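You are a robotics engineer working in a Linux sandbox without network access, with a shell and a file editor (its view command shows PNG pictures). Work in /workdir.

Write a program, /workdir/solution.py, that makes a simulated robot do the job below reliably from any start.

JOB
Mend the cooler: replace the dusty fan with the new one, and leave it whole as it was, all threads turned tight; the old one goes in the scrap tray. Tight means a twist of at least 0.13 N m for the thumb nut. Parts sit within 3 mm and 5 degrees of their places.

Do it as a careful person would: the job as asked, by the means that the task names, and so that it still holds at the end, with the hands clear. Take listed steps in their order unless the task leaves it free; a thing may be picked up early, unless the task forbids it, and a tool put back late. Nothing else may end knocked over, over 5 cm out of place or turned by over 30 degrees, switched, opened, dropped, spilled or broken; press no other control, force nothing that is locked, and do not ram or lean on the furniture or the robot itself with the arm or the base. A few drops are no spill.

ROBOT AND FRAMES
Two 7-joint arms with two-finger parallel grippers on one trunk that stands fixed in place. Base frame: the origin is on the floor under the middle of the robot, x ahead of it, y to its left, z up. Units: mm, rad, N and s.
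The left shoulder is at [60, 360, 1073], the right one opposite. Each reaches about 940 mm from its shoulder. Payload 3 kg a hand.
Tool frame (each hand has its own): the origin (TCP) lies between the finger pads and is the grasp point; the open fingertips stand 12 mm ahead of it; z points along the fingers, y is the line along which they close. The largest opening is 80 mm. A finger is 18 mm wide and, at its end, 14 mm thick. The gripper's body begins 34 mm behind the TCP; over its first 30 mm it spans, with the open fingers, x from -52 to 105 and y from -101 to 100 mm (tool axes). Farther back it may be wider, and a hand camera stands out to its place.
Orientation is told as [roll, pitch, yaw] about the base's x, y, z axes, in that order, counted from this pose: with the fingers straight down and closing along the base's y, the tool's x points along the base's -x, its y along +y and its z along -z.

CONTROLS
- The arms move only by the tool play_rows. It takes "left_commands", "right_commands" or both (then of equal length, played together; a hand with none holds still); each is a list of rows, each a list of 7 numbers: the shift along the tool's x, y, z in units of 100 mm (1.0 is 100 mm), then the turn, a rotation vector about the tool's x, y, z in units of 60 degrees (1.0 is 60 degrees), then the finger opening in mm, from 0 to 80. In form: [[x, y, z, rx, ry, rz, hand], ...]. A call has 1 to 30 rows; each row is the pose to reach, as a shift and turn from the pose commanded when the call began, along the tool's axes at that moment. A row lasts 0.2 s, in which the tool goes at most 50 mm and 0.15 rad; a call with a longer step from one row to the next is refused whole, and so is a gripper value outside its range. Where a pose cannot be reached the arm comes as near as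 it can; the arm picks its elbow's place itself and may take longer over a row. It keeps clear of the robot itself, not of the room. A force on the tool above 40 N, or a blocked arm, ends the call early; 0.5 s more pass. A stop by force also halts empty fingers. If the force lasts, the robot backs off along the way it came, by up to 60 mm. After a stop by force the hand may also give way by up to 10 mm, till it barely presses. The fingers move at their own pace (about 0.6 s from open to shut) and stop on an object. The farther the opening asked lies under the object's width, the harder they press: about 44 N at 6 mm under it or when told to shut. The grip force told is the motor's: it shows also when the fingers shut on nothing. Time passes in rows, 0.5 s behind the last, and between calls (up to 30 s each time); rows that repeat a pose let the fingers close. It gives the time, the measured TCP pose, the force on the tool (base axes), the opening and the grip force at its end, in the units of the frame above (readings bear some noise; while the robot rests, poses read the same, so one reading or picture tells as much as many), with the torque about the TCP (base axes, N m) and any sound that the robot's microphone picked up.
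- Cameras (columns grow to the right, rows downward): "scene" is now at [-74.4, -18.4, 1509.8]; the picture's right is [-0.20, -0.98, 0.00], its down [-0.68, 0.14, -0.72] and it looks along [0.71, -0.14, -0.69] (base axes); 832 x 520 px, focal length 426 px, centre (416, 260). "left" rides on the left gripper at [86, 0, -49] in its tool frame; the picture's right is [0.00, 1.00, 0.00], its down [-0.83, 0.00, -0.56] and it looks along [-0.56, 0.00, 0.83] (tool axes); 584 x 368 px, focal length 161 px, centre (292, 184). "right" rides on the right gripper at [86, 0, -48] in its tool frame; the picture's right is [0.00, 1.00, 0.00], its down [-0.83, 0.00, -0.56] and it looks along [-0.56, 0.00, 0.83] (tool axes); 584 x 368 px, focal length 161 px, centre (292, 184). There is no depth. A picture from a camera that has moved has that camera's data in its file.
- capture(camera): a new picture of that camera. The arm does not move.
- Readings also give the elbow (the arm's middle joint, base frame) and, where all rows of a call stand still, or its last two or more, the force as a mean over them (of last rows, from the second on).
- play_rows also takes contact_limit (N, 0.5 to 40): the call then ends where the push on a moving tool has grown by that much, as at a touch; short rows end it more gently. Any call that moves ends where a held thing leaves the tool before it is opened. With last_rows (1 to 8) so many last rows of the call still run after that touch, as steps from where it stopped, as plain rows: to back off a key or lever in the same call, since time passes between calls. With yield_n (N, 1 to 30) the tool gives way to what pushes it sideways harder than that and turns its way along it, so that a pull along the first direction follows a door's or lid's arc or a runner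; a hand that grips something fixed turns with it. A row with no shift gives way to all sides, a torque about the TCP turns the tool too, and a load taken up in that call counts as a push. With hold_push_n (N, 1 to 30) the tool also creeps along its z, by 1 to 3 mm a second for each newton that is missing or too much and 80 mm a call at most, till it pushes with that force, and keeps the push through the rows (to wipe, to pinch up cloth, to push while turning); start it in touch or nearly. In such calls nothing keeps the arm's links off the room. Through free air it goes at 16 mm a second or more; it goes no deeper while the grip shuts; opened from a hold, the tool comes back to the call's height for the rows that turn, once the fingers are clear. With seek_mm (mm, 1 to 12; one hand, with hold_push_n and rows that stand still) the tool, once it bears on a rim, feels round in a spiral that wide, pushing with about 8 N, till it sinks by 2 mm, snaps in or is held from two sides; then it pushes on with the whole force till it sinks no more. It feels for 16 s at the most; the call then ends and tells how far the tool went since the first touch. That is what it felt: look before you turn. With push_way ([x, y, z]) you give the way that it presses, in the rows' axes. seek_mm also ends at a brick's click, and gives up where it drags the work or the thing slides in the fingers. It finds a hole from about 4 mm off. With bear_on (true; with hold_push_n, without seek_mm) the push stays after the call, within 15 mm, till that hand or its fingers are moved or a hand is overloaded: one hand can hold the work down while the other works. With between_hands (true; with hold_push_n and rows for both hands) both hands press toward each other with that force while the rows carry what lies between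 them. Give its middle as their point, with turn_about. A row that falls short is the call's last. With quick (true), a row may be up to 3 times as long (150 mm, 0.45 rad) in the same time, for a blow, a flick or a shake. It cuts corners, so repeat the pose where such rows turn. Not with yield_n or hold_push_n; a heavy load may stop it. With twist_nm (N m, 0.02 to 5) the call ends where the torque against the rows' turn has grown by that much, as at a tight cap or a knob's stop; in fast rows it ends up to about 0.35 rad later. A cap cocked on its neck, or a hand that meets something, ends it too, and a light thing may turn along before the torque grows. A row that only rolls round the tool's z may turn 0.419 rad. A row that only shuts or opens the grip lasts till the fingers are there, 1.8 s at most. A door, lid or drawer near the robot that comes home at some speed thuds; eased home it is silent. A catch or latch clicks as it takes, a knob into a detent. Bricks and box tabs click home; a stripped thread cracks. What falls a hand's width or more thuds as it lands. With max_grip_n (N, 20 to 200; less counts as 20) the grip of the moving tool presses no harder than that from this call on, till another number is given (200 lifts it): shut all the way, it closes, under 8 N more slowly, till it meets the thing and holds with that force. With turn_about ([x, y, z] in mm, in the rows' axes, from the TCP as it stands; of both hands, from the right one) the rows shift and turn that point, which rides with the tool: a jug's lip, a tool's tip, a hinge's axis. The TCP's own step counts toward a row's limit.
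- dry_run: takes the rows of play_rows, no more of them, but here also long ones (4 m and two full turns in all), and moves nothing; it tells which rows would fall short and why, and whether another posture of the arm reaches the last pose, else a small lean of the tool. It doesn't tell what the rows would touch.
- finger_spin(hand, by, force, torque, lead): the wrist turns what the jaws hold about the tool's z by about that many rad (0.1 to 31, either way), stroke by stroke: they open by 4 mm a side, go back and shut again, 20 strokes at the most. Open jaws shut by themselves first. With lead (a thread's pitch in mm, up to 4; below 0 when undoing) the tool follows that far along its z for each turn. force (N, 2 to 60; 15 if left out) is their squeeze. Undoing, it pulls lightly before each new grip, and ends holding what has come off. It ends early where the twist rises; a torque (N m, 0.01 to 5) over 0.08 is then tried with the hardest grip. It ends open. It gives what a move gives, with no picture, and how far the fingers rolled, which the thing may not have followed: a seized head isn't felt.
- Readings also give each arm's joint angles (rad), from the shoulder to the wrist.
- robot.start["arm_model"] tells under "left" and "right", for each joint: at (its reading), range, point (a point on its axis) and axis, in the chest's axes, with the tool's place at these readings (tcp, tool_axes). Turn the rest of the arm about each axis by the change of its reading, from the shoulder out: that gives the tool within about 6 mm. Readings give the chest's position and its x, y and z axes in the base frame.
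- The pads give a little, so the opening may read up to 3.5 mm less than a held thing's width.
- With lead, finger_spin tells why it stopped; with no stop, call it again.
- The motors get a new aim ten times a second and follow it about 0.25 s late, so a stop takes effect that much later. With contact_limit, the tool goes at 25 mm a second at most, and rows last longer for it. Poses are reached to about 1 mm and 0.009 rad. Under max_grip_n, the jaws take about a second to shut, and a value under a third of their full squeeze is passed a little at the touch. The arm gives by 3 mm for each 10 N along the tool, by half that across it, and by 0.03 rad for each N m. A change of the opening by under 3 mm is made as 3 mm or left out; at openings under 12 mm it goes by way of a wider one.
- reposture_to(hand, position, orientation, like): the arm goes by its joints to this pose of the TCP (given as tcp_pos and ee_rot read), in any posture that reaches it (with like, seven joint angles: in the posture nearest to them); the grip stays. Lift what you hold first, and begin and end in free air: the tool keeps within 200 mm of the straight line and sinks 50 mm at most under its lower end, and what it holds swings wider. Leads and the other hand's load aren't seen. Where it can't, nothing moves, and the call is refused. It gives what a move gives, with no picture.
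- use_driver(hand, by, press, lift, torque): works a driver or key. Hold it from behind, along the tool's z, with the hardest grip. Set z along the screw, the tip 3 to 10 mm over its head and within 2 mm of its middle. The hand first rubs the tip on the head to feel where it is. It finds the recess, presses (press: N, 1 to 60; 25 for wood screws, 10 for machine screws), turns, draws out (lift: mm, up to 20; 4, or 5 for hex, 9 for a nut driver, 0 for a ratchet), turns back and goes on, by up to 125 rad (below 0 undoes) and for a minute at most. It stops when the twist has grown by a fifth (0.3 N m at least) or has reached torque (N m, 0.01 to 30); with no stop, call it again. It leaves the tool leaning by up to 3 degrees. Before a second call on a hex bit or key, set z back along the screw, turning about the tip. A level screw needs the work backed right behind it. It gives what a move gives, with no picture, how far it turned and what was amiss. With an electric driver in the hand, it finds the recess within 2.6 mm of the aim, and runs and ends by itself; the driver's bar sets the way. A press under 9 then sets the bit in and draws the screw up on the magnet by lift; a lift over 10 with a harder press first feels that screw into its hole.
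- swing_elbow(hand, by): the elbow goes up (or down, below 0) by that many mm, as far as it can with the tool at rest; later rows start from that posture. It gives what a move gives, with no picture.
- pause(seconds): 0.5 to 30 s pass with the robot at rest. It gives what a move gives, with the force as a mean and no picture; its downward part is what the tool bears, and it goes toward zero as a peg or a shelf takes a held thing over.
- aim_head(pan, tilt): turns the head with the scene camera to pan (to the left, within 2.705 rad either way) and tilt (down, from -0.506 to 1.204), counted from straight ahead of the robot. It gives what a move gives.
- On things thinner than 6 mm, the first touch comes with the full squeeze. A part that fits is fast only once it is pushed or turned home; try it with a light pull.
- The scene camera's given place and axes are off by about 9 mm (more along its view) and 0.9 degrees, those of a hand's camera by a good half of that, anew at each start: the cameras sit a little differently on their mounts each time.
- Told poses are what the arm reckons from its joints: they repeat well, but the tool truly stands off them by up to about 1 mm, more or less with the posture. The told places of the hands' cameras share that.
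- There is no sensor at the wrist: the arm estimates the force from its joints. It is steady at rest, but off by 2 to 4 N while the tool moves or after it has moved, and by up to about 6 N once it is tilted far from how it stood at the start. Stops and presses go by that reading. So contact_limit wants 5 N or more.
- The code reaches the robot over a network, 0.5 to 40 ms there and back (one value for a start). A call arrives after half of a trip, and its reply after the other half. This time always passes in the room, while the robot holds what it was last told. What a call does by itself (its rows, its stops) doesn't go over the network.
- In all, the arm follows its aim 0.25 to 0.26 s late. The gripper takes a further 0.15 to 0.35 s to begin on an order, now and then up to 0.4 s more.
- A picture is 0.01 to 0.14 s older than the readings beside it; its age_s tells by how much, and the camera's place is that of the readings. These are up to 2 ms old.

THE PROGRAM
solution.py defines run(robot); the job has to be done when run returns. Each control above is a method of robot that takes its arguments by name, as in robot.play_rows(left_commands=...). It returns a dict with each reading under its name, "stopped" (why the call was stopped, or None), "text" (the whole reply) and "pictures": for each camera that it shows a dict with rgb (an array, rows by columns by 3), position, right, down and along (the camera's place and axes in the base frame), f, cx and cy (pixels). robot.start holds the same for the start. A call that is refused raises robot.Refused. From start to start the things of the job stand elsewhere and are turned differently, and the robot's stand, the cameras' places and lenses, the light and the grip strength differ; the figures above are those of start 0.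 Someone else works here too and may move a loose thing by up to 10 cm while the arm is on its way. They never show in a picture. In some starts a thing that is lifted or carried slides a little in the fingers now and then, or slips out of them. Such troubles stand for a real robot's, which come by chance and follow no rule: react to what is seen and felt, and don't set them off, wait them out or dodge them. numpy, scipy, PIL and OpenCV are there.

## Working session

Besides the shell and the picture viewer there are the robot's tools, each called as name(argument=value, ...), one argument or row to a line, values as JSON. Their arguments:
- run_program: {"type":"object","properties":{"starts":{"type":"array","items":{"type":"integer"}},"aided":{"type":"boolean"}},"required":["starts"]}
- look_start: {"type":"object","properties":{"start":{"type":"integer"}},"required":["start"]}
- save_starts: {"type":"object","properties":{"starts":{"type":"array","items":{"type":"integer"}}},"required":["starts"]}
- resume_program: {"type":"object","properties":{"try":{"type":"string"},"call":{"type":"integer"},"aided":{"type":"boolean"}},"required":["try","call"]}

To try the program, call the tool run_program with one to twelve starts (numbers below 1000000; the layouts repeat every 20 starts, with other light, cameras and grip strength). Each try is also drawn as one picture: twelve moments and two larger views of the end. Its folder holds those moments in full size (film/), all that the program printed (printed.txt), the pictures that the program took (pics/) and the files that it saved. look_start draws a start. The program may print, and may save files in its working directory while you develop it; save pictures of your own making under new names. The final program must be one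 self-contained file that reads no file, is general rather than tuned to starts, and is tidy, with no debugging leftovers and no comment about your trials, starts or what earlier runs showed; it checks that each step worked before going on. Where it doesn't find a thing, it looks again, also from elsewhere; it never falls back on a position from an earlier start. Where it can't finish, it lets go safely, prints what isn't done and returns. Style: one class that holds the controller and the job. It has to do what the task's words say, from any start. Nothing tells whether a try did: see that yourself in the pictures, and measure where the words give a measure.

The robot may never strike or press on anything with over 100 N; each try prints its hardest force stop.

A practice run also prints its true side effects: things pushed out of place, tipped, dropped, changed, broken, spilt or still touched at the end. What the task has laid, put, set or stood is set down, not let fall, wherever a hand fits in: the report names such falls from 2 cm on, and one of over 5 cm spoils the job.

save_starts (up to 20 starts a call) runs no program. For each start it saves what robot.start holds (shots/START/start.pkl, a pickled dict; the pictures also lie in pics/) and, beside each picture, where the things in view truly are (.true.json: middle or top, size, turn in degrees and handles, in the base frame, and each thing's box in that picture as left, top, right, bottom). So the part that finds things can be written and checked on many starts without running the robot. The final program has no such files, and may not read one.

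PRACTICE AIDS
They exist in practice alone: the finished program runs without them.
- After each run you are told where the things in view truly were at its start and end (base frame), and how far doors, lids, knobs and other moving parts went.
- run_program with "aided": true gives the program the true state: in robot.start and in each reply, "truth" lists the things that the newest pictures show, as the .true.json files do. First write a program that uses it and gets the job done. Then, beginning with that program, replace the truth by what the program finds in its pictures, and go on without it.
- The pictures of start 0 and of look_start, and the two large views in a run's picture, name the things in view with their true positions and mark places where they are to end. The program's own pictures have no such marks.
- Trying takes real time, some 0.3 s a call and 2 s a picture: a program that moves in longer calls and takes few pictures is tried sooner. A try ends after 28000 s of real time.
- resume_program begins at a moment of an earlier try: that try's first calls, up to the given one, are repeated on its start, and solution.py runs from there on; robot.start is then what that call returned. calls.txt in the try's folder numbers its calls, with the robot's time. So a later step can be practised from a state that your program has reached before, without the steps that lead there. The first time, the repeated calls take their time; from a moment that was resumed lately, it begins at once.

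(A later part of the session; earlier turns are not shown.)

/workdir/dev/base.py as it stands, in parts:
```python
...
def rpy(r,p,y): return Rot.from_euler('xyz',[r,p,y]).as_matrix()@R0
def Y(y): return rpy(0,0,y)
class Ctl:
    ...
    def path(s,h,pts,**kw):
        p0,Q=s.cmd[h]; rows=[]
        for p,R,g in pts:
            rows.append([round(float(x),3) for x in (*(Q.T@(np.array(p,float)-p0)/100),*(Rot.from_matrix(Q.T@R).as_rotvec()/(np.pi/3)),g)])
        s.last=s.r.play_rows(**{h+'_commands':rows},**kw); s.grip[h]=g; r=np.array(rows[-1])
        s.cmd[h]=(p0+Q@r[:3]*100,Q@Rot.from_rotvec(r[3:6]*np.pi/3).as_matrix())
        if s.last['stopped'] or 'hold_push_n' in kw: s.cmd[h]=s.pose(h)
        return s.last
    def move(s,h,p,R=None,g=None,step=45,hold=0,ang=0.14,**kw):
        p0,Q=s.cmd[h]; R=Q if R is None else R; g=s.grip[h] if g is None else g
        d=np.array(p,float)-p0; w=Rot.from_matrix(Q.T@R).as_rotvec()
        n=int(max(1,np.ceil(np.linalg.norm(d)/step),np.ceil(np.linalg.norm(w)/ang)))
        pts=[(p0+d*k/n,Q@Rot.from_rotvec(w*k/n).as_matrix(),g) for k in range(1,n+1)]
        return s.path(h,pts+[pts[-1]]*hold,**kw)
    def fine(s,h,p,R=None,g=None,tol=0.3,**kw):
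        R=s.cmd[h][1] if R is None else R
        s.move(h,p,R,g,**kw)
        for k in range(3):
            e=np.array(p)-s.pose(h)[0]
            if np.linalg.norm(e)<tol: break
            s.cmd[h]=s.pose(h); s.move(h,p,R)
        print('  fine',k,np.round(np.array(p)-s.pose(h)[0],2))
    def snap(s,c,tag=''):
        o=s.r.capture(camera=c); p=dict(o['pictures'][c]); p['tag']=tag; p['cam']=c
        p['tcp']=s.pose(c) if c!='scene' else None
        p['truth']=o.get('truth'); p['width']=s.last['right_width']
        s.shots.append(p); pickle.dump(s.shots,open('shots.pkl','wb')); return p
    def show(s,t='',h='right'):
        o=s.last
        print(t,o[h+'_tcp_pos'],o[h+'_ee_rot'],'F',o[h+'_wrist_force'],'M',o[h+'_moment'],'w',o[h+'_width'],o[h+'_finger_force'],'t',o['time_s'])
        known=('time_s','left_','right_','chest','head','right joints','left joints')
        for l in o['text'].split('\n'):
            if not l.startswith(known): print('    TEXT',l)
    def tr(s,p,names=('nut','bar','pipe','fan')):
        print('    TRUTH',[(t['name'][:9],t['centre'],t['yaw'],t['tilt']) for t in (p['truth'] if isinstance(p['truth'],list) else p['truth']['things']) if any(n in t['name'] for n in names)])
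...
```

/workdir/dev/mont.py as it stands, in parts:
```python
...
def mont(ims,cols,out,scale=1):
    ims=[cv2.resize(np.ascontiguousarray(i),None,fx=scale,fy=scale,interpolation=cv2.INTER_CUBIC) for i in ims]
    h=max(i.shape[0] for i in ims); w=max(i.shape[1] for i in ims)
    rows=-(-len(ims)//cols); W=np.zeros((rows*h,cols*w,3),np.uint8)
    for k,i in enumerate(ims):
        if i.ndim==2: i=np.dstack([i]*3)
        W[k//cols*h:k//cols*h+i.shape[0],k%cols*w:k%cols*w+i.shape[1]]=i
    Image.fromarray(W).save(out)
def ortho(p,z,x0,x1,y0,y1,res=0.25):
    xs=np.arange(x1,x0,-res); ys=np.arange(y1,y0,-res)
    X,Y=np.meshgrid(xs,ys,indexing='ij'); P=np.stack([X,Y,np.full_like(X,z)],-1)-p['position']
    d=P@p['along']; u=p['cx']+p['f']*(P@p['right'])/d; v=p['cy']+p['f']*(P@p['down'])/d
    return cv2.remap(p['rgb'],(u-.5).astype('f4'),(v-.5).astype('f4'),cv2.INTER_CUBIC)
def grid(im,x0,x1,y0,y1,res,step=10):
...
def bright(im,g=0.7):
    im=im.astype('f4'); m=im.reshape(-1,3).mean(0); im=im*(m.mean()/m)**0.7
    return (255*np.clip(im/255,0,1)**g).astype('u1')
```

View /workdir/v/a.png

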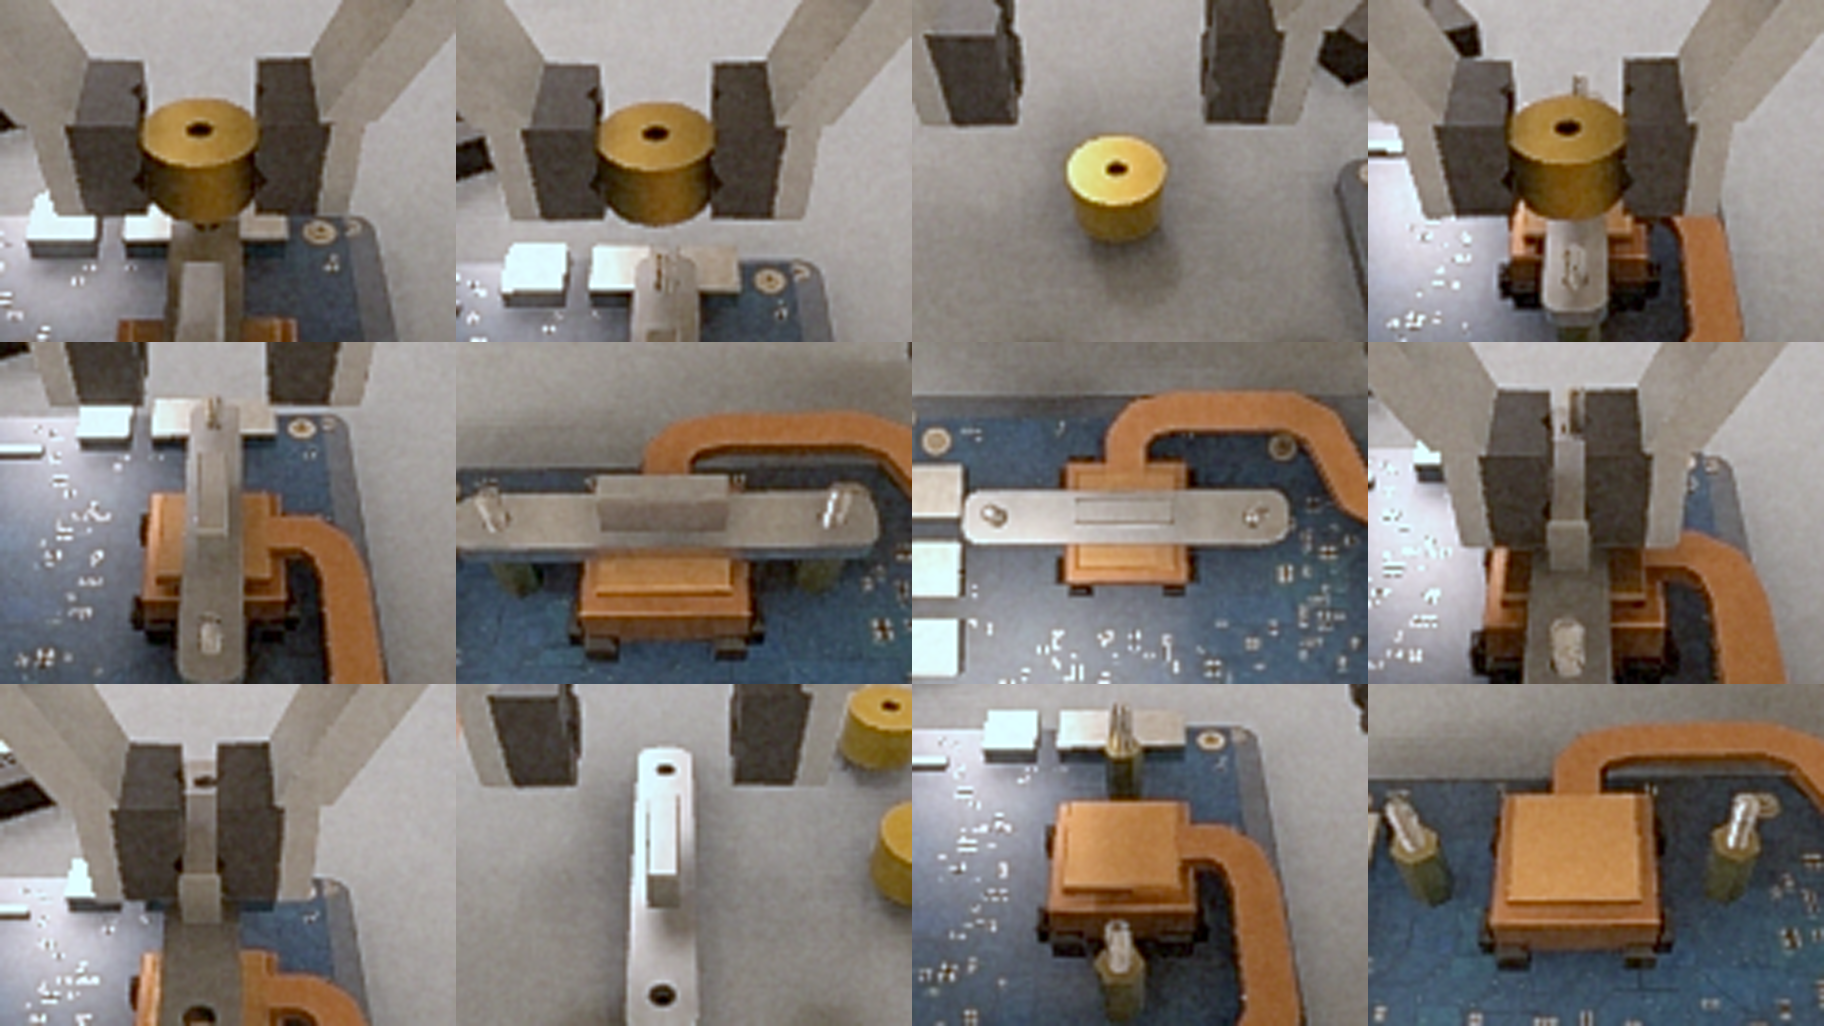

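View /workdir/v/b.png

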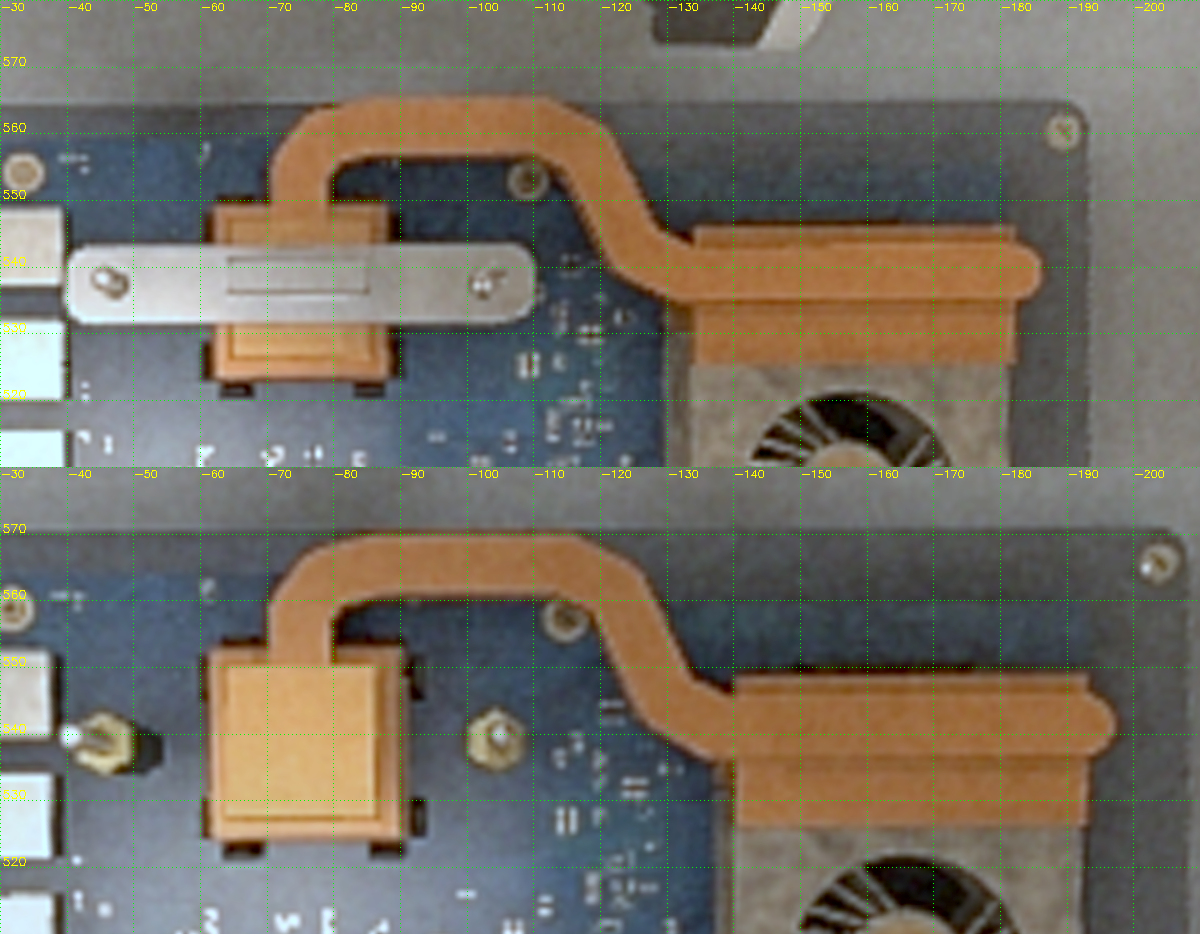

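```bash
cd /workdir; cat > dev/ba.py <<'EOF'
import sys; sys.path.insert(0,'dev')
from mont import *
from scipy.optimize import least_squares
from scipy.spatial.transform import Rotation as Rot
def fix(p,m):
    q=dict(p); A=np.array([p['right'],p['down'],p['along']]).T
    q['position']=p['position']+A@m[:3]; B=A@Rot.from_rotvec(m[3:6]).as_matrix()
    q['right'],q['down'],q['along']=B.T
    if len(m)>6: q['f']=p['f']*(1+m[6])
    return q
def proj(p,P,k=0):
    P=P-p['position']; d=P@p['along']; a=np.stack([P@p['right']/d,P@p['down']/d],-1)
    a=a*(1+k*(a**2).sum(-1,keepdims=True))
    return a*p['f']+[p['cx'],p['cy']]
def hp(im):
    g=np.log(im.astype('f4').mean(2)+8); return cv2.GaussianBlur(g,(0,0),1.2)-cv2.GaussianBlur(g,(0,0),6)
if __name__=='__main__':
    A=pickle.load(open('runs/002_start1/shots.pkl','rb')); B=pickle.load(open('runs/008_start1/shots.pkl','rb'))
    V=[A[8]]+A[9:18]+[A[7]]+[s for s in B if s['tag'] in('bar','pipe')]
    b=(450,570,-205,-20); res=.3; m=np.zeros(6)
    for it in range(3):
        O=[hp(ortho(fix(v,m[:6]),754,*b,res)) for v in V]
        pts=cv2.goodFeaturesToTrack(O[0],300,.03,12)[:,0].astype(int)
        obs=[];h=14;s=(30,8,5)[it]
        for j,(u,v) in enumerate(pts):
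            if min(u,v)<h+s or u>=O[0].shape[1]-h-s or v>=O[0].shape[0]-h-s: continue
            T=O[0][v-h:v+h+1,u-h:u+h+1]
            for i,o in enumerate(O):
                R=cv2.matchTemplate(o[v-h-s:v+h+s+1,u-h-s:u+h+s+1],T,cv2.TM_CCOEFF_NORMED); _,mx,_,(a,c)=cv2.minMaxLoc(R)
                if mx<.8 or min(a,c)==0 or max(a,c)==2*s: continue
                da=.5*(R[c,a-1]-R[c,a+1])/(R[c,a-1]-2*mx+R[c,a+1]); dc=.5*(R[c-1,a]-R[c+1,a])/(R[c-1,a]-2*mx+R[c+1,a])
                P=np.array([b[1]-(v+c+dc-s)*res,b[3]-(u+a+da-s)*res,754])
                obs.append((i,j,*proj(fix(V[i],m[:6]),P)))
        obs=np.array(obs); I=obs[:,0].astype(int); J=obs[:,1].astype(int)
        def hit(m,k=0,z=754):
            X=np.zeros((len(obs),2))
            for i,v in enumerate(V):
                q=fix(v,m); a=(obs[I==i,2:]-[292,184])/q['f']; a=a*(1-k*(a**2).sum(1,keepdims=True)); r=a[:,:1]*q['right']+a[:,1:]*q['down']+q['along']
                X[I==i]=(q['position']+r*((z-q['position'][2])/r[:,2:]))[:,:2]
            M=np.array([np.median(X[J==j],0) if (J==j).any() else [0,0] for j in range(J.max()+1)]) if False else np.stack([np.bincount(J,X[:,c])/np.maximum(1,np.bincount(J)) for c in(0,1)],1)
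            return X-M[J]
        for rep in range(3):
            m=least_squares(lambda m:hit(m).ravel(),m,loss='soft_l1',f_scale=.3,x_scale=[1,1,1,.01,.01,.01]).x
            e=np.linalg.norm(hit(m),axis=1); keep=e<max(.8,np.percentile(e,85)); obs,I,J=obs[keep],I[keep],J[keep]
        print(len(obs),m.round(4),np.median(e))
    e=hit(m)
    for i in range(len(V)): print(i,(I==i).sum(),e[I==i].mean(0).round(2),e[I==i].std(0).round(2))
    r=least_squares(lambda x:hit(x[:7],x[7],754+x[8]).ravel(),np.r_[m,0,0,0],loss='soft_l1',f_scale=.3,x_scale=[1,1,1,.01,.01,.01,.01,.01,1]); print(r.x.round(4),np.median(np.abs(r.fun)),np.median(np.abs(e)))
    np.save('dev/m1.npy',m)
EOF
python3 dev/ba.py
```

```text
817 [-4.3596e+00 -7.9984e+00  5.2068e+00 -2.8900e-02  1.1200e-02  6.1000e-03] 1.0767211668780259
482 [-3.97340e+00 -1.01265e+01  4.73630e+00 -4.24000e-02  7.70000e-03
 -1.87000e-02] 0.6509293098409178
451 [-5.0311 -9.2693  5.9771 -0.0381  0.0134 -0.0228] 0.3101402726389494
0 237 [-0.01 -0.04] [0.2  0.22]
1 9 [ 0.16 -0.24] [0.11 0.49]
2 21 [0.37 0.36] [0.2  0.23]
3 41 [-0.08 -0.15] [0.2  0.19]
4 1 [0.45 0.42] [0. 0.]
5 8 [ 0.11 -0.16] [0.16 0.28]
6 28 [-0.1  -0.09] [0.27 0.34]
7 1 [-0.48 -0.03] [0. 0.]
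8 3 [0.19 0.01] [0.4  0.45]
9 0 [nan nan] [nan nan]
10 0 [nan nan] [nan nan]
11 8 [0.22 0.3 ] [0.22 0.12]
12 3 [-0.02 -0.23] [0.18 0.31]
13 24 [-0.42 -0.13] [0.22 0.29]
14 8 [0.03 0.12] [0.28 0.22]
15 4 [ 0.   -0.06] [0.26 0.46]
16 55 [0.09 0.27] [0.23 0.24]
[-5.1024e+00 -7.5238e+00  4.2403e+00 -3.1200e-02  1.3800e-02 -1.9200e-02
 -1.4000e-03  5.7000e-03  1.7669e+00] 0.1415002176608624 0.15550151752898955/workdir/dev/ba.py:47: RuntimeWarning: Mean of empty slice.
  for i in range(len(V)): print(i,(I==i).sum(),e[I==i].mean(0).round(2),e[I==i].std(0).round(2))
numpy/_core/_methods.py:136: RuntimeWarning: invalid value encountered in divide
  ret = um.true_divide(
numpy/_core/_methods.py:222: RuntimeWarning: Degrees of freedom <= 0 for slice
  ret = _var(a, axis=axis, dtype=dtype, out=out, ddof=ddof,
numpy/_core/_methods.py:180: RuntimeWarning: invalid value encountered in divide
  arrmean = um.true_divide(arrmean, div, out=arrmean,
numpy/_core/_methods.py:211: RuntimeWarning: invalid value encountered in divide
  ret = um.true_divide(
```

```bash
cd /workdir; cat > dev/ba0.py <<'EOF'
import sys; sys.path.insert(0,'dev')
from ba import *
A=pickle.load(open('runs/002_start1/shots.pkl','rb'))
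V=A[7:18]; obs=[]; res=.25
for i,v in enumerate(V):
    for y in(-48,-108):
        b=(520,560,y-20,y+20); o=ortho(v,787,*b,res).astype('f4')
        L=np.log(o+8); ye=(L[...,0]+L[...,1])/2-L[...,2]; g=L.mean(2)
        yy,xx=np.mgrid[-40:41,-40:41]*res; r=np.hypot(xx,yy)
        K=((r>3)&(r<8)).astype('f4'); K/=K.sum(); D=(r<1.8).astype('f4'); D/=D.sum()
        sc=(cv2.filter2D(g,-1,K)-cv2.filter2D(g,-1,D))*np.clip(cv2.filter2D(ye,-1,K)-.9,0,.3)
        _,mx,_,(a,c)=cv2.minMaxLoc(sc); P=np.array([b[1]-c*res,b[3]-a*res,787])
        print(i,y,round(mx,2),(P[:2]-[540,y]).round(1))
        if mx>.15: obs.append((i,y,proj(v,P)))
f=lambda m:np.concatenate([proj(fix(V[i],m),np.array([540,y,787]))-u for i,y,u in obs])
r=least_squares(f,np.zeros(6),loss='soft_l1',f_scale=.5,x_scale=[1,1,1,.01,.01,.01]); print(r.x.round(4),r.fun.round(1)); np.save('dev/m0.npy',r.x)
EOF
python3 dev/ba0.py; sed -i "s/m=np.zeros(6)$/m=np.load('dev\/m0.npy')/; s/s=(30,8,5)/s=(8,5,4)/; s/mx<.8/mx<.7/" dev/ba.py; python3 dev/ba.py 2>&1 | head -22
```

```text
0 -48 0.36 [-0.8  1.2]
0 -108 0.34 [-0.5  2.2]
1 -48 0.35 [-1.8  2.2]
1 -108 0.41 [-1.2  3. ]
2 -48 0.41 [-2.5  2. ]
2 -108 0.39 [-1.5  4. ]
3 -48 0.31 [-5.  -3.2]
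3 -108 0.0 [20. 20.]
4 -48 0.47 [-2.8 -2.8]
4 -108 0.46 [-2.2  0.5]
5 -48 0.43 [-1.2  2.2]
5 -108 0.39 [-0.8  4.5]
6 -48 0.39 [-3.  -3.5]
6 -108 0.36 [-3.  -1.5]
7 -48 0.25 [ -6.5 -18.5]
7 -108 0.3 [-3. -5.]
8 -48 0.38 [-2.8  0. ]
8 -108 0.4 [-2.2  2.8]
9 -48 -0.0 [20. 20.]
9 -108 0.26 [3.5 0. ]
10 -48 0.32 [3.5 1.2]
10 -108 0.37 [3.5 2.8]
[-4.0679e+00  4.8030e-01 -2.4282e+00 -3.4000e-03  6.7000e-03  4.8000e-03] [ 0.1 -0.4  0.2 -0.4 -0.8  0.2 -0.2 -0.   0.3 -0.1  0.3 -0.5  0.1  0.1
 -0.3  0.1  0.1  0.  -0.2  0.3 -0.3 -0.   0.5  0.   0.6  0.5 -3.1  4.3
  0.4  0.   0.5 -0.2  0.3 -0.2 -0.4 -0.  -0.3  0.1 -0.2 -0.6]
1237 [-3.7047e+00  3.3210e-01 -2.7778e+00 -3.6000e-03  4.1000e-03  5.9000e-03] 0.31117338905848063
1199 [-3.6589  0.3162 -2.8254 -0.0039  0.0038  0.0057] 0.3015033321291244
1221 [-3.6783e+00  3.5750e-01 -2.7857e+00 -3.5000e-03  4.0000e-03  5.7000e-03] 0.3030103988274656
0 246 [-0.04  0.12] [0.2  0.19]
1 62 [ 0.19 -0.22] [0.16 0.17]
2 54 [-0.03 -0.23] [0.21 0.16]
3 67 [0.06 0.09] [0.13 0.27]
4 51 [-0.06  0.09] [0.3  0.15]
5 52 [-0.01 -0.12] [0.21 0.26]
6 21 [-0.07  0.11] [0.26 0.42]
7 79 [ 0.08 -0.16] [0.16 0.17]
8 47 [0.02 0.29] [0.17 0.22]
9 20 [-0.06 -0.22] [0.22 0.39]
10 76 [ 0.37 -0.33] [0.19 0.16]
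11 57 [0.06 0.06] [0.17 0.25]
12 65 [ 0.11 -0.18] [0.15 0.19]
13 93 [-0.25 -0.01] [0.16 0.22]
14 51 [-0.24  0.08] [0.15 0.24]
15 83 [0.2  0.08] [0.16 0.15]
16 97 [-0.28  0.16] [0.18 0.23]
[-3.7150e+00  1.2966e+00 -3.4337e+00 -7.0000e-04  3.9000e-03  6.8000e-03
 -2.0000e-04 -1.2000e-03  1.1227e+00] 0.14371582987114095 0.1763465681724199
```

```bash
cd /workdir; python3 -c "
import sys; sys.path.insert(0,'dev')
from ba import *
m=np.load('dev/m1.npy')
S=pickle.load(open('runs/008_start1/shots.pkl','rb'))
S=[fix(s,m) for s in S if s['tag']]
b=(515,580,-210,-30)
mont([grid(bright(ortho(s,z,*b,0.125)),*b,0.125,5) for s,z in ((S[17],770),(S[16],770),)],1,'v/b.png')
"
```

```text
(no output)
```

View /workdir/v/b.png

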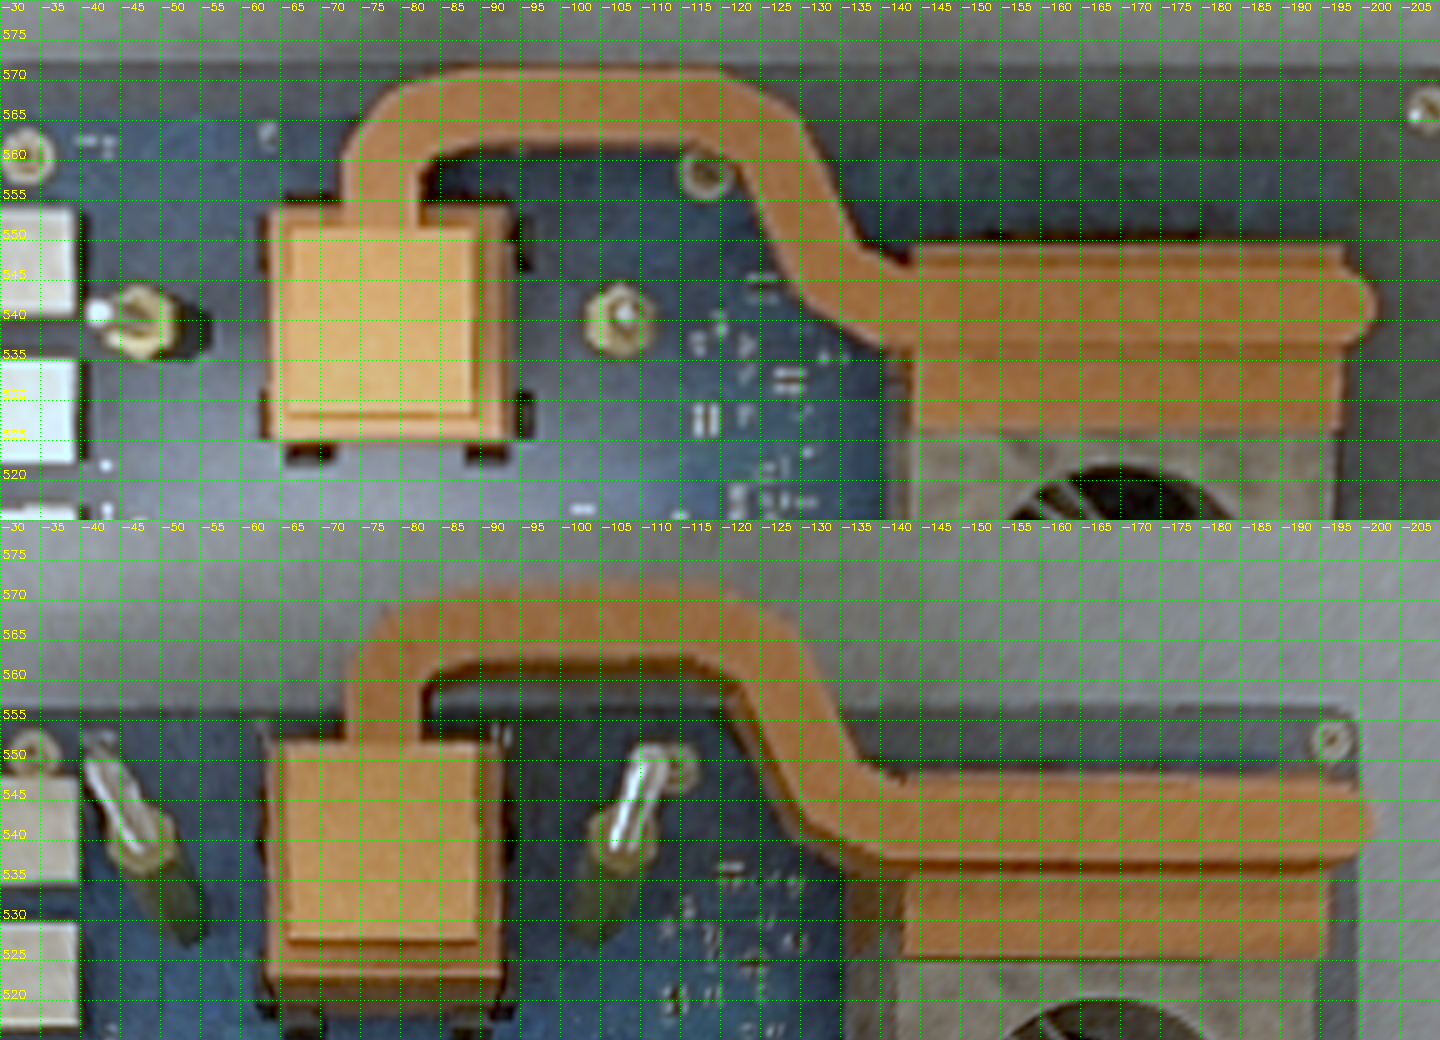

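```bash
cd /workdir; cat dev/base.py > solution.py; cat >> solution.py <<'EOF'
def run(robot):
    c=Ctl(robot)
    G=[566.8,-104]
    c.move(H,[*G,800],Y(Q),g=13.5); c.fine(H,[*G,786]); c.move(H,[*G,775],step=2,contact_limit=6); c.show('at'); c.snap(H,'pipeat')
    c.move(H,[*G,775],g=0); c.show('pipe'); c.tr(c.snap(H,'pipegrip'),['pipe'])
    c.move(H,[*G,812],step=4,contact_limit=10); c.show('up'); c.tr(c.snap(H,'pipeup'),['pipe'])
    c.last=robot.pause(seconds=3); c.show('pause'); c.tr(c.snap(H,'pipeup'),['pipe'])
    P=[400,-190]
    c.move(H,[*P,812],step=25); c.move(H,[*P,770]); c.move(H,[*P,755],step=1,contact_limit=6); c.show('down'); c.tr(c.snap(H,'pipedown'),['pipe'])
    c.move(H,c.cmd[H][0],g=20); c.tr(c.snap(H,'pipedown'),['pipe']); c.move(H,[*P,785]); c.snap(H,'pipepark'); c.move(H,[*P,820])
    c.move(H,[430,-215,810],rpy(0,0.5,0),g=80); c.snap(H,'pipepark')
    c.move(H,[385,-215,790],Y(0)); c.snap(H,'pipepark')
    c.move(H,[385,-215,790],Y(2.9)); c.snap(H,'pipepark')
    c.move(H,[385,-215,820],Y(Q))
    c.move(H,[540,-172,815],rpy(0,0.5,0),g=80); c.snap(H,'fan')
    G=[511,-172]
    c.move(H,[*G,800],Y(0),g=66); c.fine(H,[*G,785]); c.snap(H,'fan'); c.move(H,[*G,769],step=2,contact_limit=6); c.show('at')
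    c.move(H,[*G,769],g=0); c.show('fan'); c.tr(c.snap(H,'fangrip'),['fan'])
    c.move(H,[*G,800],step=4,contact_limit=10); c.show('up'); c.tr(c.snap(H,'fanup'),['fan'])
    P=[554,-345]
    c.move(H,[*P,800],step=25); c.move(H,[*P,768]); c.move(H,[*P,750],step=1,contact_limit=6); c.show('down')
    c.move(H,c.cmd[H][0],g=66); c.tr(c.snap(H,'fandown'),['fan']); c.move(H,[*P,820]); c.snap(H,'tray')
    c.move(H,[560,-172,815],rpy(0,0.5,0),g=80); c.snap(H,'bare')
    c.move(H,[580,-100,830],rpy(0,0.5,0),g=80); c.snap(H,'bare')
    c.move(H,[530,-172,790],Y(0)); c.snap(H,'bare')
    c.move(H,[560,-78,810],Y(0)); c.snap(H,'bare')
    c.move(H,[520,-120,810],Y(Q)); c.snap(H,'bare')
    c.move(H,[500,-172,790],Y(Q)); c.snap(H,'bare')
    c.move(H,[500,-172,820],Y(0))
    c.move(H,[470,60,820],Y(-1.047)); 
    u=np.array([.5,-.866,0]); F=np.array([463,60,0.])
    c.move(H,F+u*35+[0,0,790],rpy(0,0.5,-1.047)); c.snap(H,'new')
    c.move(H,F+u*7+[0,0,775],Y(-1.047),g=66); c.snap(H,'new')
EOF
```

```text
(no output)
```

resume_program(
  try="runs/008_start1",
  call=100,
  aided=true,
)

```text
start 1: the program ran to its end; ended at 326 s after 67 calls; force stops 1, the hardest at 44 N; side effects: none; picture: runs/009_start1/film.png
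truly, at the start (base frame, mm): new fan middle [463.0, 60.0, 746.0], turned -150.0 degrees; copper heat pipe middle [548.0, -131.0, 762.0], turned -90.0 degrees; clamp bar middle [540.0, -78.0, 777.0], turned -90.0 degrees; thumb nut middle [540.0, -48.0, 781.0], turned -90.0 degrees; thumb nut middle [540.0, -108.0, 781.0], turned -90.0 degrees; dusty fan middle [504.0, -172.0, 760.0], turned -90.0 degrees; scrap tray top [547.0, -345.0, 744.0], turned -90.0 degrees; scrap tray middle [547.0, -345.0, 751.0], turned -90.0 degrees; leaflet middle [766.0, -172.0, 873.0], turned -88.0 degrees; rubber foot middle [407.0, 265.0, 746.0], turned -95.0 degrees; rubber foot middle [467.0, 265.0, 746.0], turned -81.0 degrees; plug block middle [537.0, 265.0, 750.0], turned -82.0 degrees; battery cover middle [487.0, 345.0, 750.0], turned 2.0 degrees
truly, at the end (base frame, mm): new fan middle [463.0, 60.0, 746.0], turned -150.0 degrees; copper heat pipe middle [381.0, -217.0, 748.0], turned -90.0 degrees; clamp bar middle [350.0, -60.0, 746.0], turned -90.0 degrees; thumb nut middle [399.0, -20.0, 746.0], turned -3.0 degrees; thumb nut middle [399.0, -61.0, 746.0], turned 23.0 degrees; dusty fan middle [547.0, -344.0, 750.0], turned -90.0 degrees; scrap tray top [547.0, -345.0, 744.0], turned -90.0 degrees; rubber foot middle [467.0, 265.0, 746.0], turned -81.0 degrees; rubber foot middle [407.0, 265.0, 746.0], turned -95.0 degrees; plug block middle [537.0, 265.0, 750.0], turned -82.0 degrees; battery cover middle [487.0, 345.0, 750.0], turned 2.0 degrees; battery cell middle [395.0, 450.0, 753.0], turned -180.0 degrees; leaflet middle [766.0, -172.0, 873.0], turned -88.0 degrees; protection board middle [442.0, 550.0, 753.0], turned -90.0 degrees; cell holder middle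 [403.0, 550.0, 745.0], turned -90.0 degrees; scrap tray middle [547.0, -345.0, 751.0], turned -90.0 degrees
  fine 2 [-0.3 -0.5 -0.8]
at [567.1, -104.0, 775.0] [0.0, 0.0, 1.569] F [-0.5, 1.0, 1.6] M [-0.21, 0.02, 0.06] w 13.4 0.0 t 260.7
pipe [567.1, -104.0, 775.0] [0.0, 0.0, 1.569] F [-0.1, 0.9, 2.4] M [-0.36, 0.04, 0.05] w 8.5 44.5 t 261.9
    TRUTH [('copper he', [548.0, -131.0, 762.0], -90.0, 0)]
up [566.7, -104.1, 812.2] [0.0, 0.0, 1.569] F [-0.2, -0.4, -0.6] M [-0.05, 0.0, -0.09] w 8.5 43.5 t 264.4
    TRUTH [('copper he', [548.0, -131.0, 800.0], -90.0, 0)]
pause [566.7, -103.9, 812.4] [0.0, -0.002, 1.569] F [-0.2, -0.2, -0.6] M [-0.06, 0.0, -0.09] w 8.5 43.8 t 267.9
    TRUTH [('copper he', [548.0, -131.0, 800.0], -90.0, 0)]
down [399.8, -189.7, 760.7] [0.003, 0.002, 1.567] F [-0.4, 0.1, 0.1] M [0.01, 0.08, 0.05] w 8.5 43.6 t 274.3
    TEXT stopped in row 15 (right hand): the force on the tool changed by as much as was asked; the commanded pose now lies on the row's line, as far along as the tool got
    TRUTH [('copper he', [381.0, -217.0, 749.0], -90.0, 1)]
    TRUTH [('copper he', [381.0, -217.0, 748.0], -90.0, 1)]
  fine 2 [ 0.9 -0.1 -0.6]
at [510.6, -171.3, 770.0] [0.007, 0.002, 0.004] F [0.1, 0.9, 1.4] M [-0.19, 0.09, -0.04] w 65.7 0.2 t 298.1
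fan [510.9, -171.6, 770.1] [0.007, 0.002, 0.004] F [0.5, -0.1, 1.6] M [-0.11, 0.2, -0.04] w 53.1 43.8 t 299.7
    TRUTH [('new fan', [463.0, 60.0, 746.0], -150.0, 0), ('dusty fan', [504.0, -171.0, 760.0], -89.0, 0)]
up [510.5, -172.0, 800.4] [0.007, 0.002, 0.004] F [0.9, -0.1, 0.4] M [-0.08, 0.22, -0.04] w 53.1 43.7 t 301.8
    TRUTH [('new fan', [463.0, 60.0, 746.0], -150.0, 0), ('dusty fan', [504.0, -172.0, 790.0], -89.0, 0)]
down [553.7, -344.7, 760.2] [0.005, -0.002, 0.0] F [0.5, -0.3, 1.1] M [-0.1, 0.29, 0.13] w 53.1 44.0 t 307.8
    TEXT stopped in row 13 (right hand): the force on the tool changed by as much as was asked; the commanded pose now lies on the row's line, as far along as the tool got
    TRUTH [('new fan', [463.0, 60.0, 746.0], -150.0, 0), ('dusty fan', [547.0, -344.0, 750.0], -90.0, 0)]
```

```bash
cd /workdir; ls runs; cut -c1-150 runs/009*/printed.txt | head -14; tail -2 runs/009*/calls.txt
```

```text
002_start1
003_start1
004_start1
005_start1
006_start1
007_start1
008_start1
009_start1
  fine 2 [-0.3 -0.5 -0.8]
at [567.1, -104.0, 775.0] [0.0, 0.0, 1.569] F [-0.5, 1.0, 1.6] M [-0.21, 0.02, 0.06] w 13.4 0.0 t 260.7
pipe [567.1, -104.0, 775.0] [0.0, 0.0, 1.569] F [-0.1, 0.9, 2.4] M [-0.36, 0.04, 0.05] w 8.5 44.5 t 261.9
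    TRUTH [('copper he', [548.0, -131.0, 762.0], -90.0, 0)]
up [566.7, -104.1, 812.2] [0.0, 0.0, 1.569] F [-0.2, -0.4, -0.6] M [-0.05, 0.0, -0.09] w 8.5 43.5 t 264.4
    TRUTH [('copper he', [548.0, -131.0, 800.0], -90.0, 0)]
pause [566.7, -103.9, 812.4] [0.0, -0.002, 1.569] F [-0.2, -0.2, -0.6] M [-0.06, 0.0, -0.09] w 8.5 43.8 t 267.9
    TRUTH [('copper he', [548.0, -131.0, 800.0], -90.0, 0)]
down [399.8, -189.7, 760.7] [0.003, 0.002, 1.567] F [-0.4, 0.1, 0.1] M [0.01, 0.08, 0.05] w 8.5 43.6 t 274.3
    TEXT stopped in row 15 (right hand): the force on the tool changed by as much as was asked; the commanded pose now lies on the row's line, as far 
    TRUTH [('copper he', [381.0, -217.0, 749.0], -90.0, 1)]
    TRUTH [('copper he', [381.0, -217.0, 748.0], -90.0, 1)]
  fine 2 [ 0.9 -0.1 -0.6]
at [510.6, -171.3, 770.0] [0.007, 0.002, 0.004] F [0.1, 0.9, 1.4] M [-0.19, 0.09, -0.04] w 65.7 0.2 t 298.1
166 326.3 s play_rows
167 326.3 s capture
```

```bash
cd /workdir; sed -n 120,167p runs/009*/calls.txt | tr '\n' ';'; python3 -c "
import sys; sys.path.insert(0,'dev')
from ba import *
m=np.load('dev/m1.npy')
S=pickle.load(open('runs/009_start1/shots.pkl','rb'))
for i,s in enumerate(S): print(i,s['tag'],s['tcp'][0],Rot.from_matrix(s['tcp'][1]@np.diag([-1,1,-1])).as_euler('xyz').round(2))
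mont([bright(S[i]['rgb'][::-1,::-1][40:260,142:442]) for i in (0,2,6,8,9,13,18,19,20,21,22,24)],3,'v/a.png',2)
"
```

```text
120 276.2 s play_rows;121 276.2 s capture;122 276.9 s play_rows;123 279.8 s play_rows;124 279.8 s capture;125 281.1 s play_rows;126 281.2 s capture;127 285.9 s play_rows;128 285.9 s capture;129 288.4 s play_rows;130 291.5 s play_rows;131 291.5 s capture;132 292.9 s play_rows;133 293.6 s play_rows;134 294.3 s play_rows;135 295.0 s play_rows;136 295.7 s play_rows;137 295.7 s capture;138 298.1 s play_rows;139 299.7 s play_rows;140 299.7 s capture;141 301.8 s play_rows;142 301.8 s capture;143 304.0 s play_rows;144 304.7 s play_rows;145 307.8 s play_rows;146 308.8 s play_rows;147 308.8 s capture;148 309.7 s play_rows;149 309.7 s capture;150 311.1 s play_rows;151 311.1 s capture;152 312.0 s play_rows;153 312.0 s capture;154 313.3 s play_rows;155 313.4 s capture;156 314.4 s play_rows;157 314.4 s capture;158 317.4 s play_rows;159 317.4 s capture;160 318.3 s play_rows;161 318.3 s capture;162 321.3 s play_rows;163 323.5 s play_rows;164 324.8 s play_rows;165 324.8 s capture;166 326.3 s play_rows;167 326.3 s capture;0 pipeat [ 567.1 -104.   775. ] [0.   0.   1.57]
1 pipegrip [ 567.1 -104.   775. ] [0.   0.   1.57]
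2 pipeup [ 566.7 -104.1  812.2] [0.   0.   1.57]
3 pipeup [ 566.7 -103.9  812.4] [ 0.   -0.    1.57]
4 pipedown [ 399.8 -189.7  760.7] [0.   0.   1.57]
5 pipedown [ 399.8 -189.7  760.6] [0.   0.   1.57]
6 pipepark [ 400.1 -190.   784.6] [0.   0.   1.57]
7 pipepark [ 429.8 -215.5  809.8] [0.01 0.5  0.01]
8 pipepark [ 385.2 -214.4  789.5] [ 0.01 -0.   -0.  ]
9 pipepark [ 385.  -215.3  789.6] [-0.  -0.   2.9]
10 fan [ 539.7 -171.6  814.5] [0.  0.5 0. ]
11 fan [ 510.1 -171.9  785.6] [0.01 0.   0.01]
12 fangrip [ 510.9 -171.6  770.1] [0.01 0.   0.  ]
13 fanup [ 510.5 -172.   800.4] [0.01 0.   0.  ]
14 fandown [ 553.7 -344.7  760.1] [ 0. -0.  0.]
15 tray [ 553.4 -344.5  819.6] [ 0. -0.  0.]
16 bare [ 559.9 -171.3  814.8] [-0.   0.5 -0. ]
17 bare [ 580.2 -100.3  829.4] [-0.   0.5 -0. ]
18 bare [ 529.8 -172.6  788.9] [-0.  0. -0.]
19 bare [ 532.6 -163.2  792.3] [-0.02  0.02 -0.  ]
20 bare [ 519.9 -119.5  809.1] [0.01 0.   1.58]
21 bare [ 499.8 -170.5  790.1] [ 0.   -0.    1.57]
22 new [480.1  31.5 790.4] [ 0.    0.5  -1.04]
23 new [466.   54.9 775.3] [ 0.    0.   -1.04]Traceback (most recent call last):
  File "<string>", line 7, in <module>
    mont([bright(S[i]['rgb'][::-1,::-1][40:260,142:442]) for i in (0,2,6,8,9,13,18,19,20,21,22,24)],3,'v/a.png',2)
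                 ~^^^
IndexError: list index out of range
```

View /workdir/v/a.png

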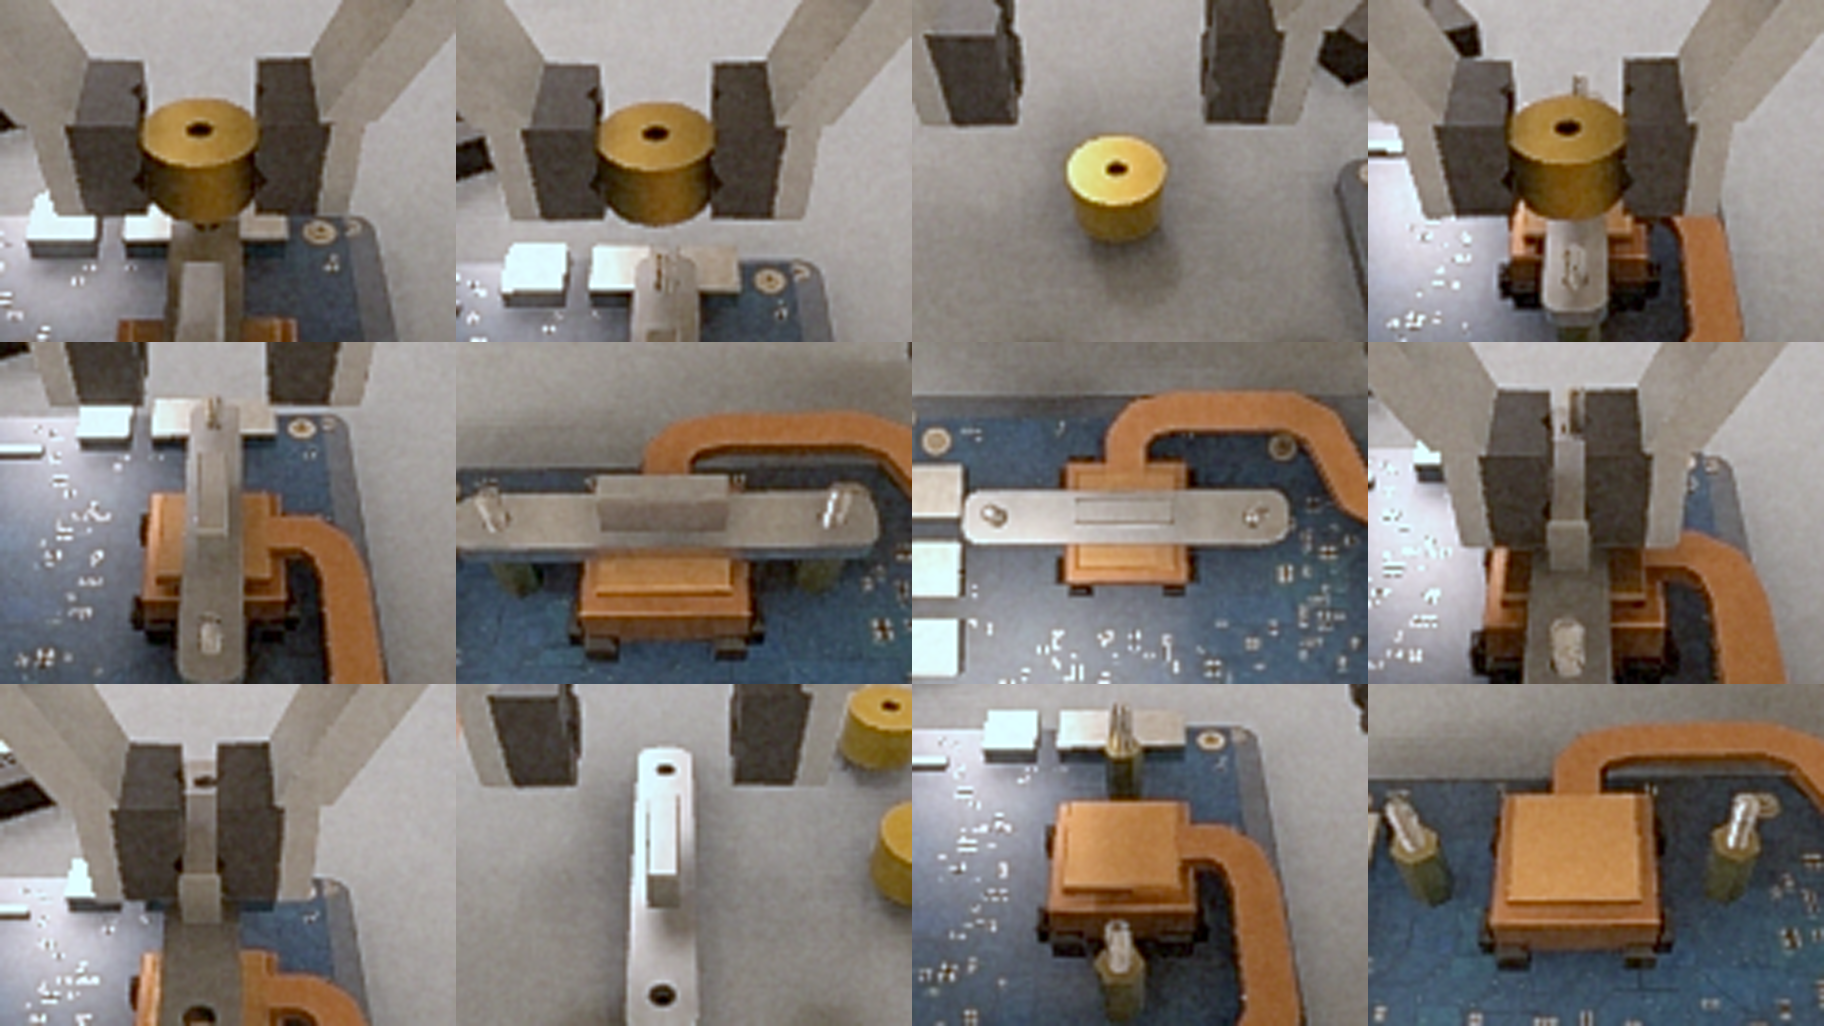

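```bash
cd /workdir; python3 -c "
import sys; sys.path.insert(0,'dev')
from ba import *
m=np.load('dev/m1.npy')
S=pickle.load(open('runs/009_start1/shots.pkl','rb'))
mont([bright(S[i]['rgb'][::-1,::-1][50:250,152:432]) for i in (0,2,6,8,9,13,18,20,21)],3,'v/a.png',2.1)
S=[fix(s,m) for s in S]
b=(465,575,-210,-35)
b2=(425,500,20,100)
mont([grid(bright(ortho(S[16],754,*b,0.14)),*b,0.14,5),np.hstack([grid(bright(ortho(S[22],z,*b2,0.14)),*b2,0.14,5) for z in (752,742)])],1,'v/b.png')
"
```

```text
(no output)
```

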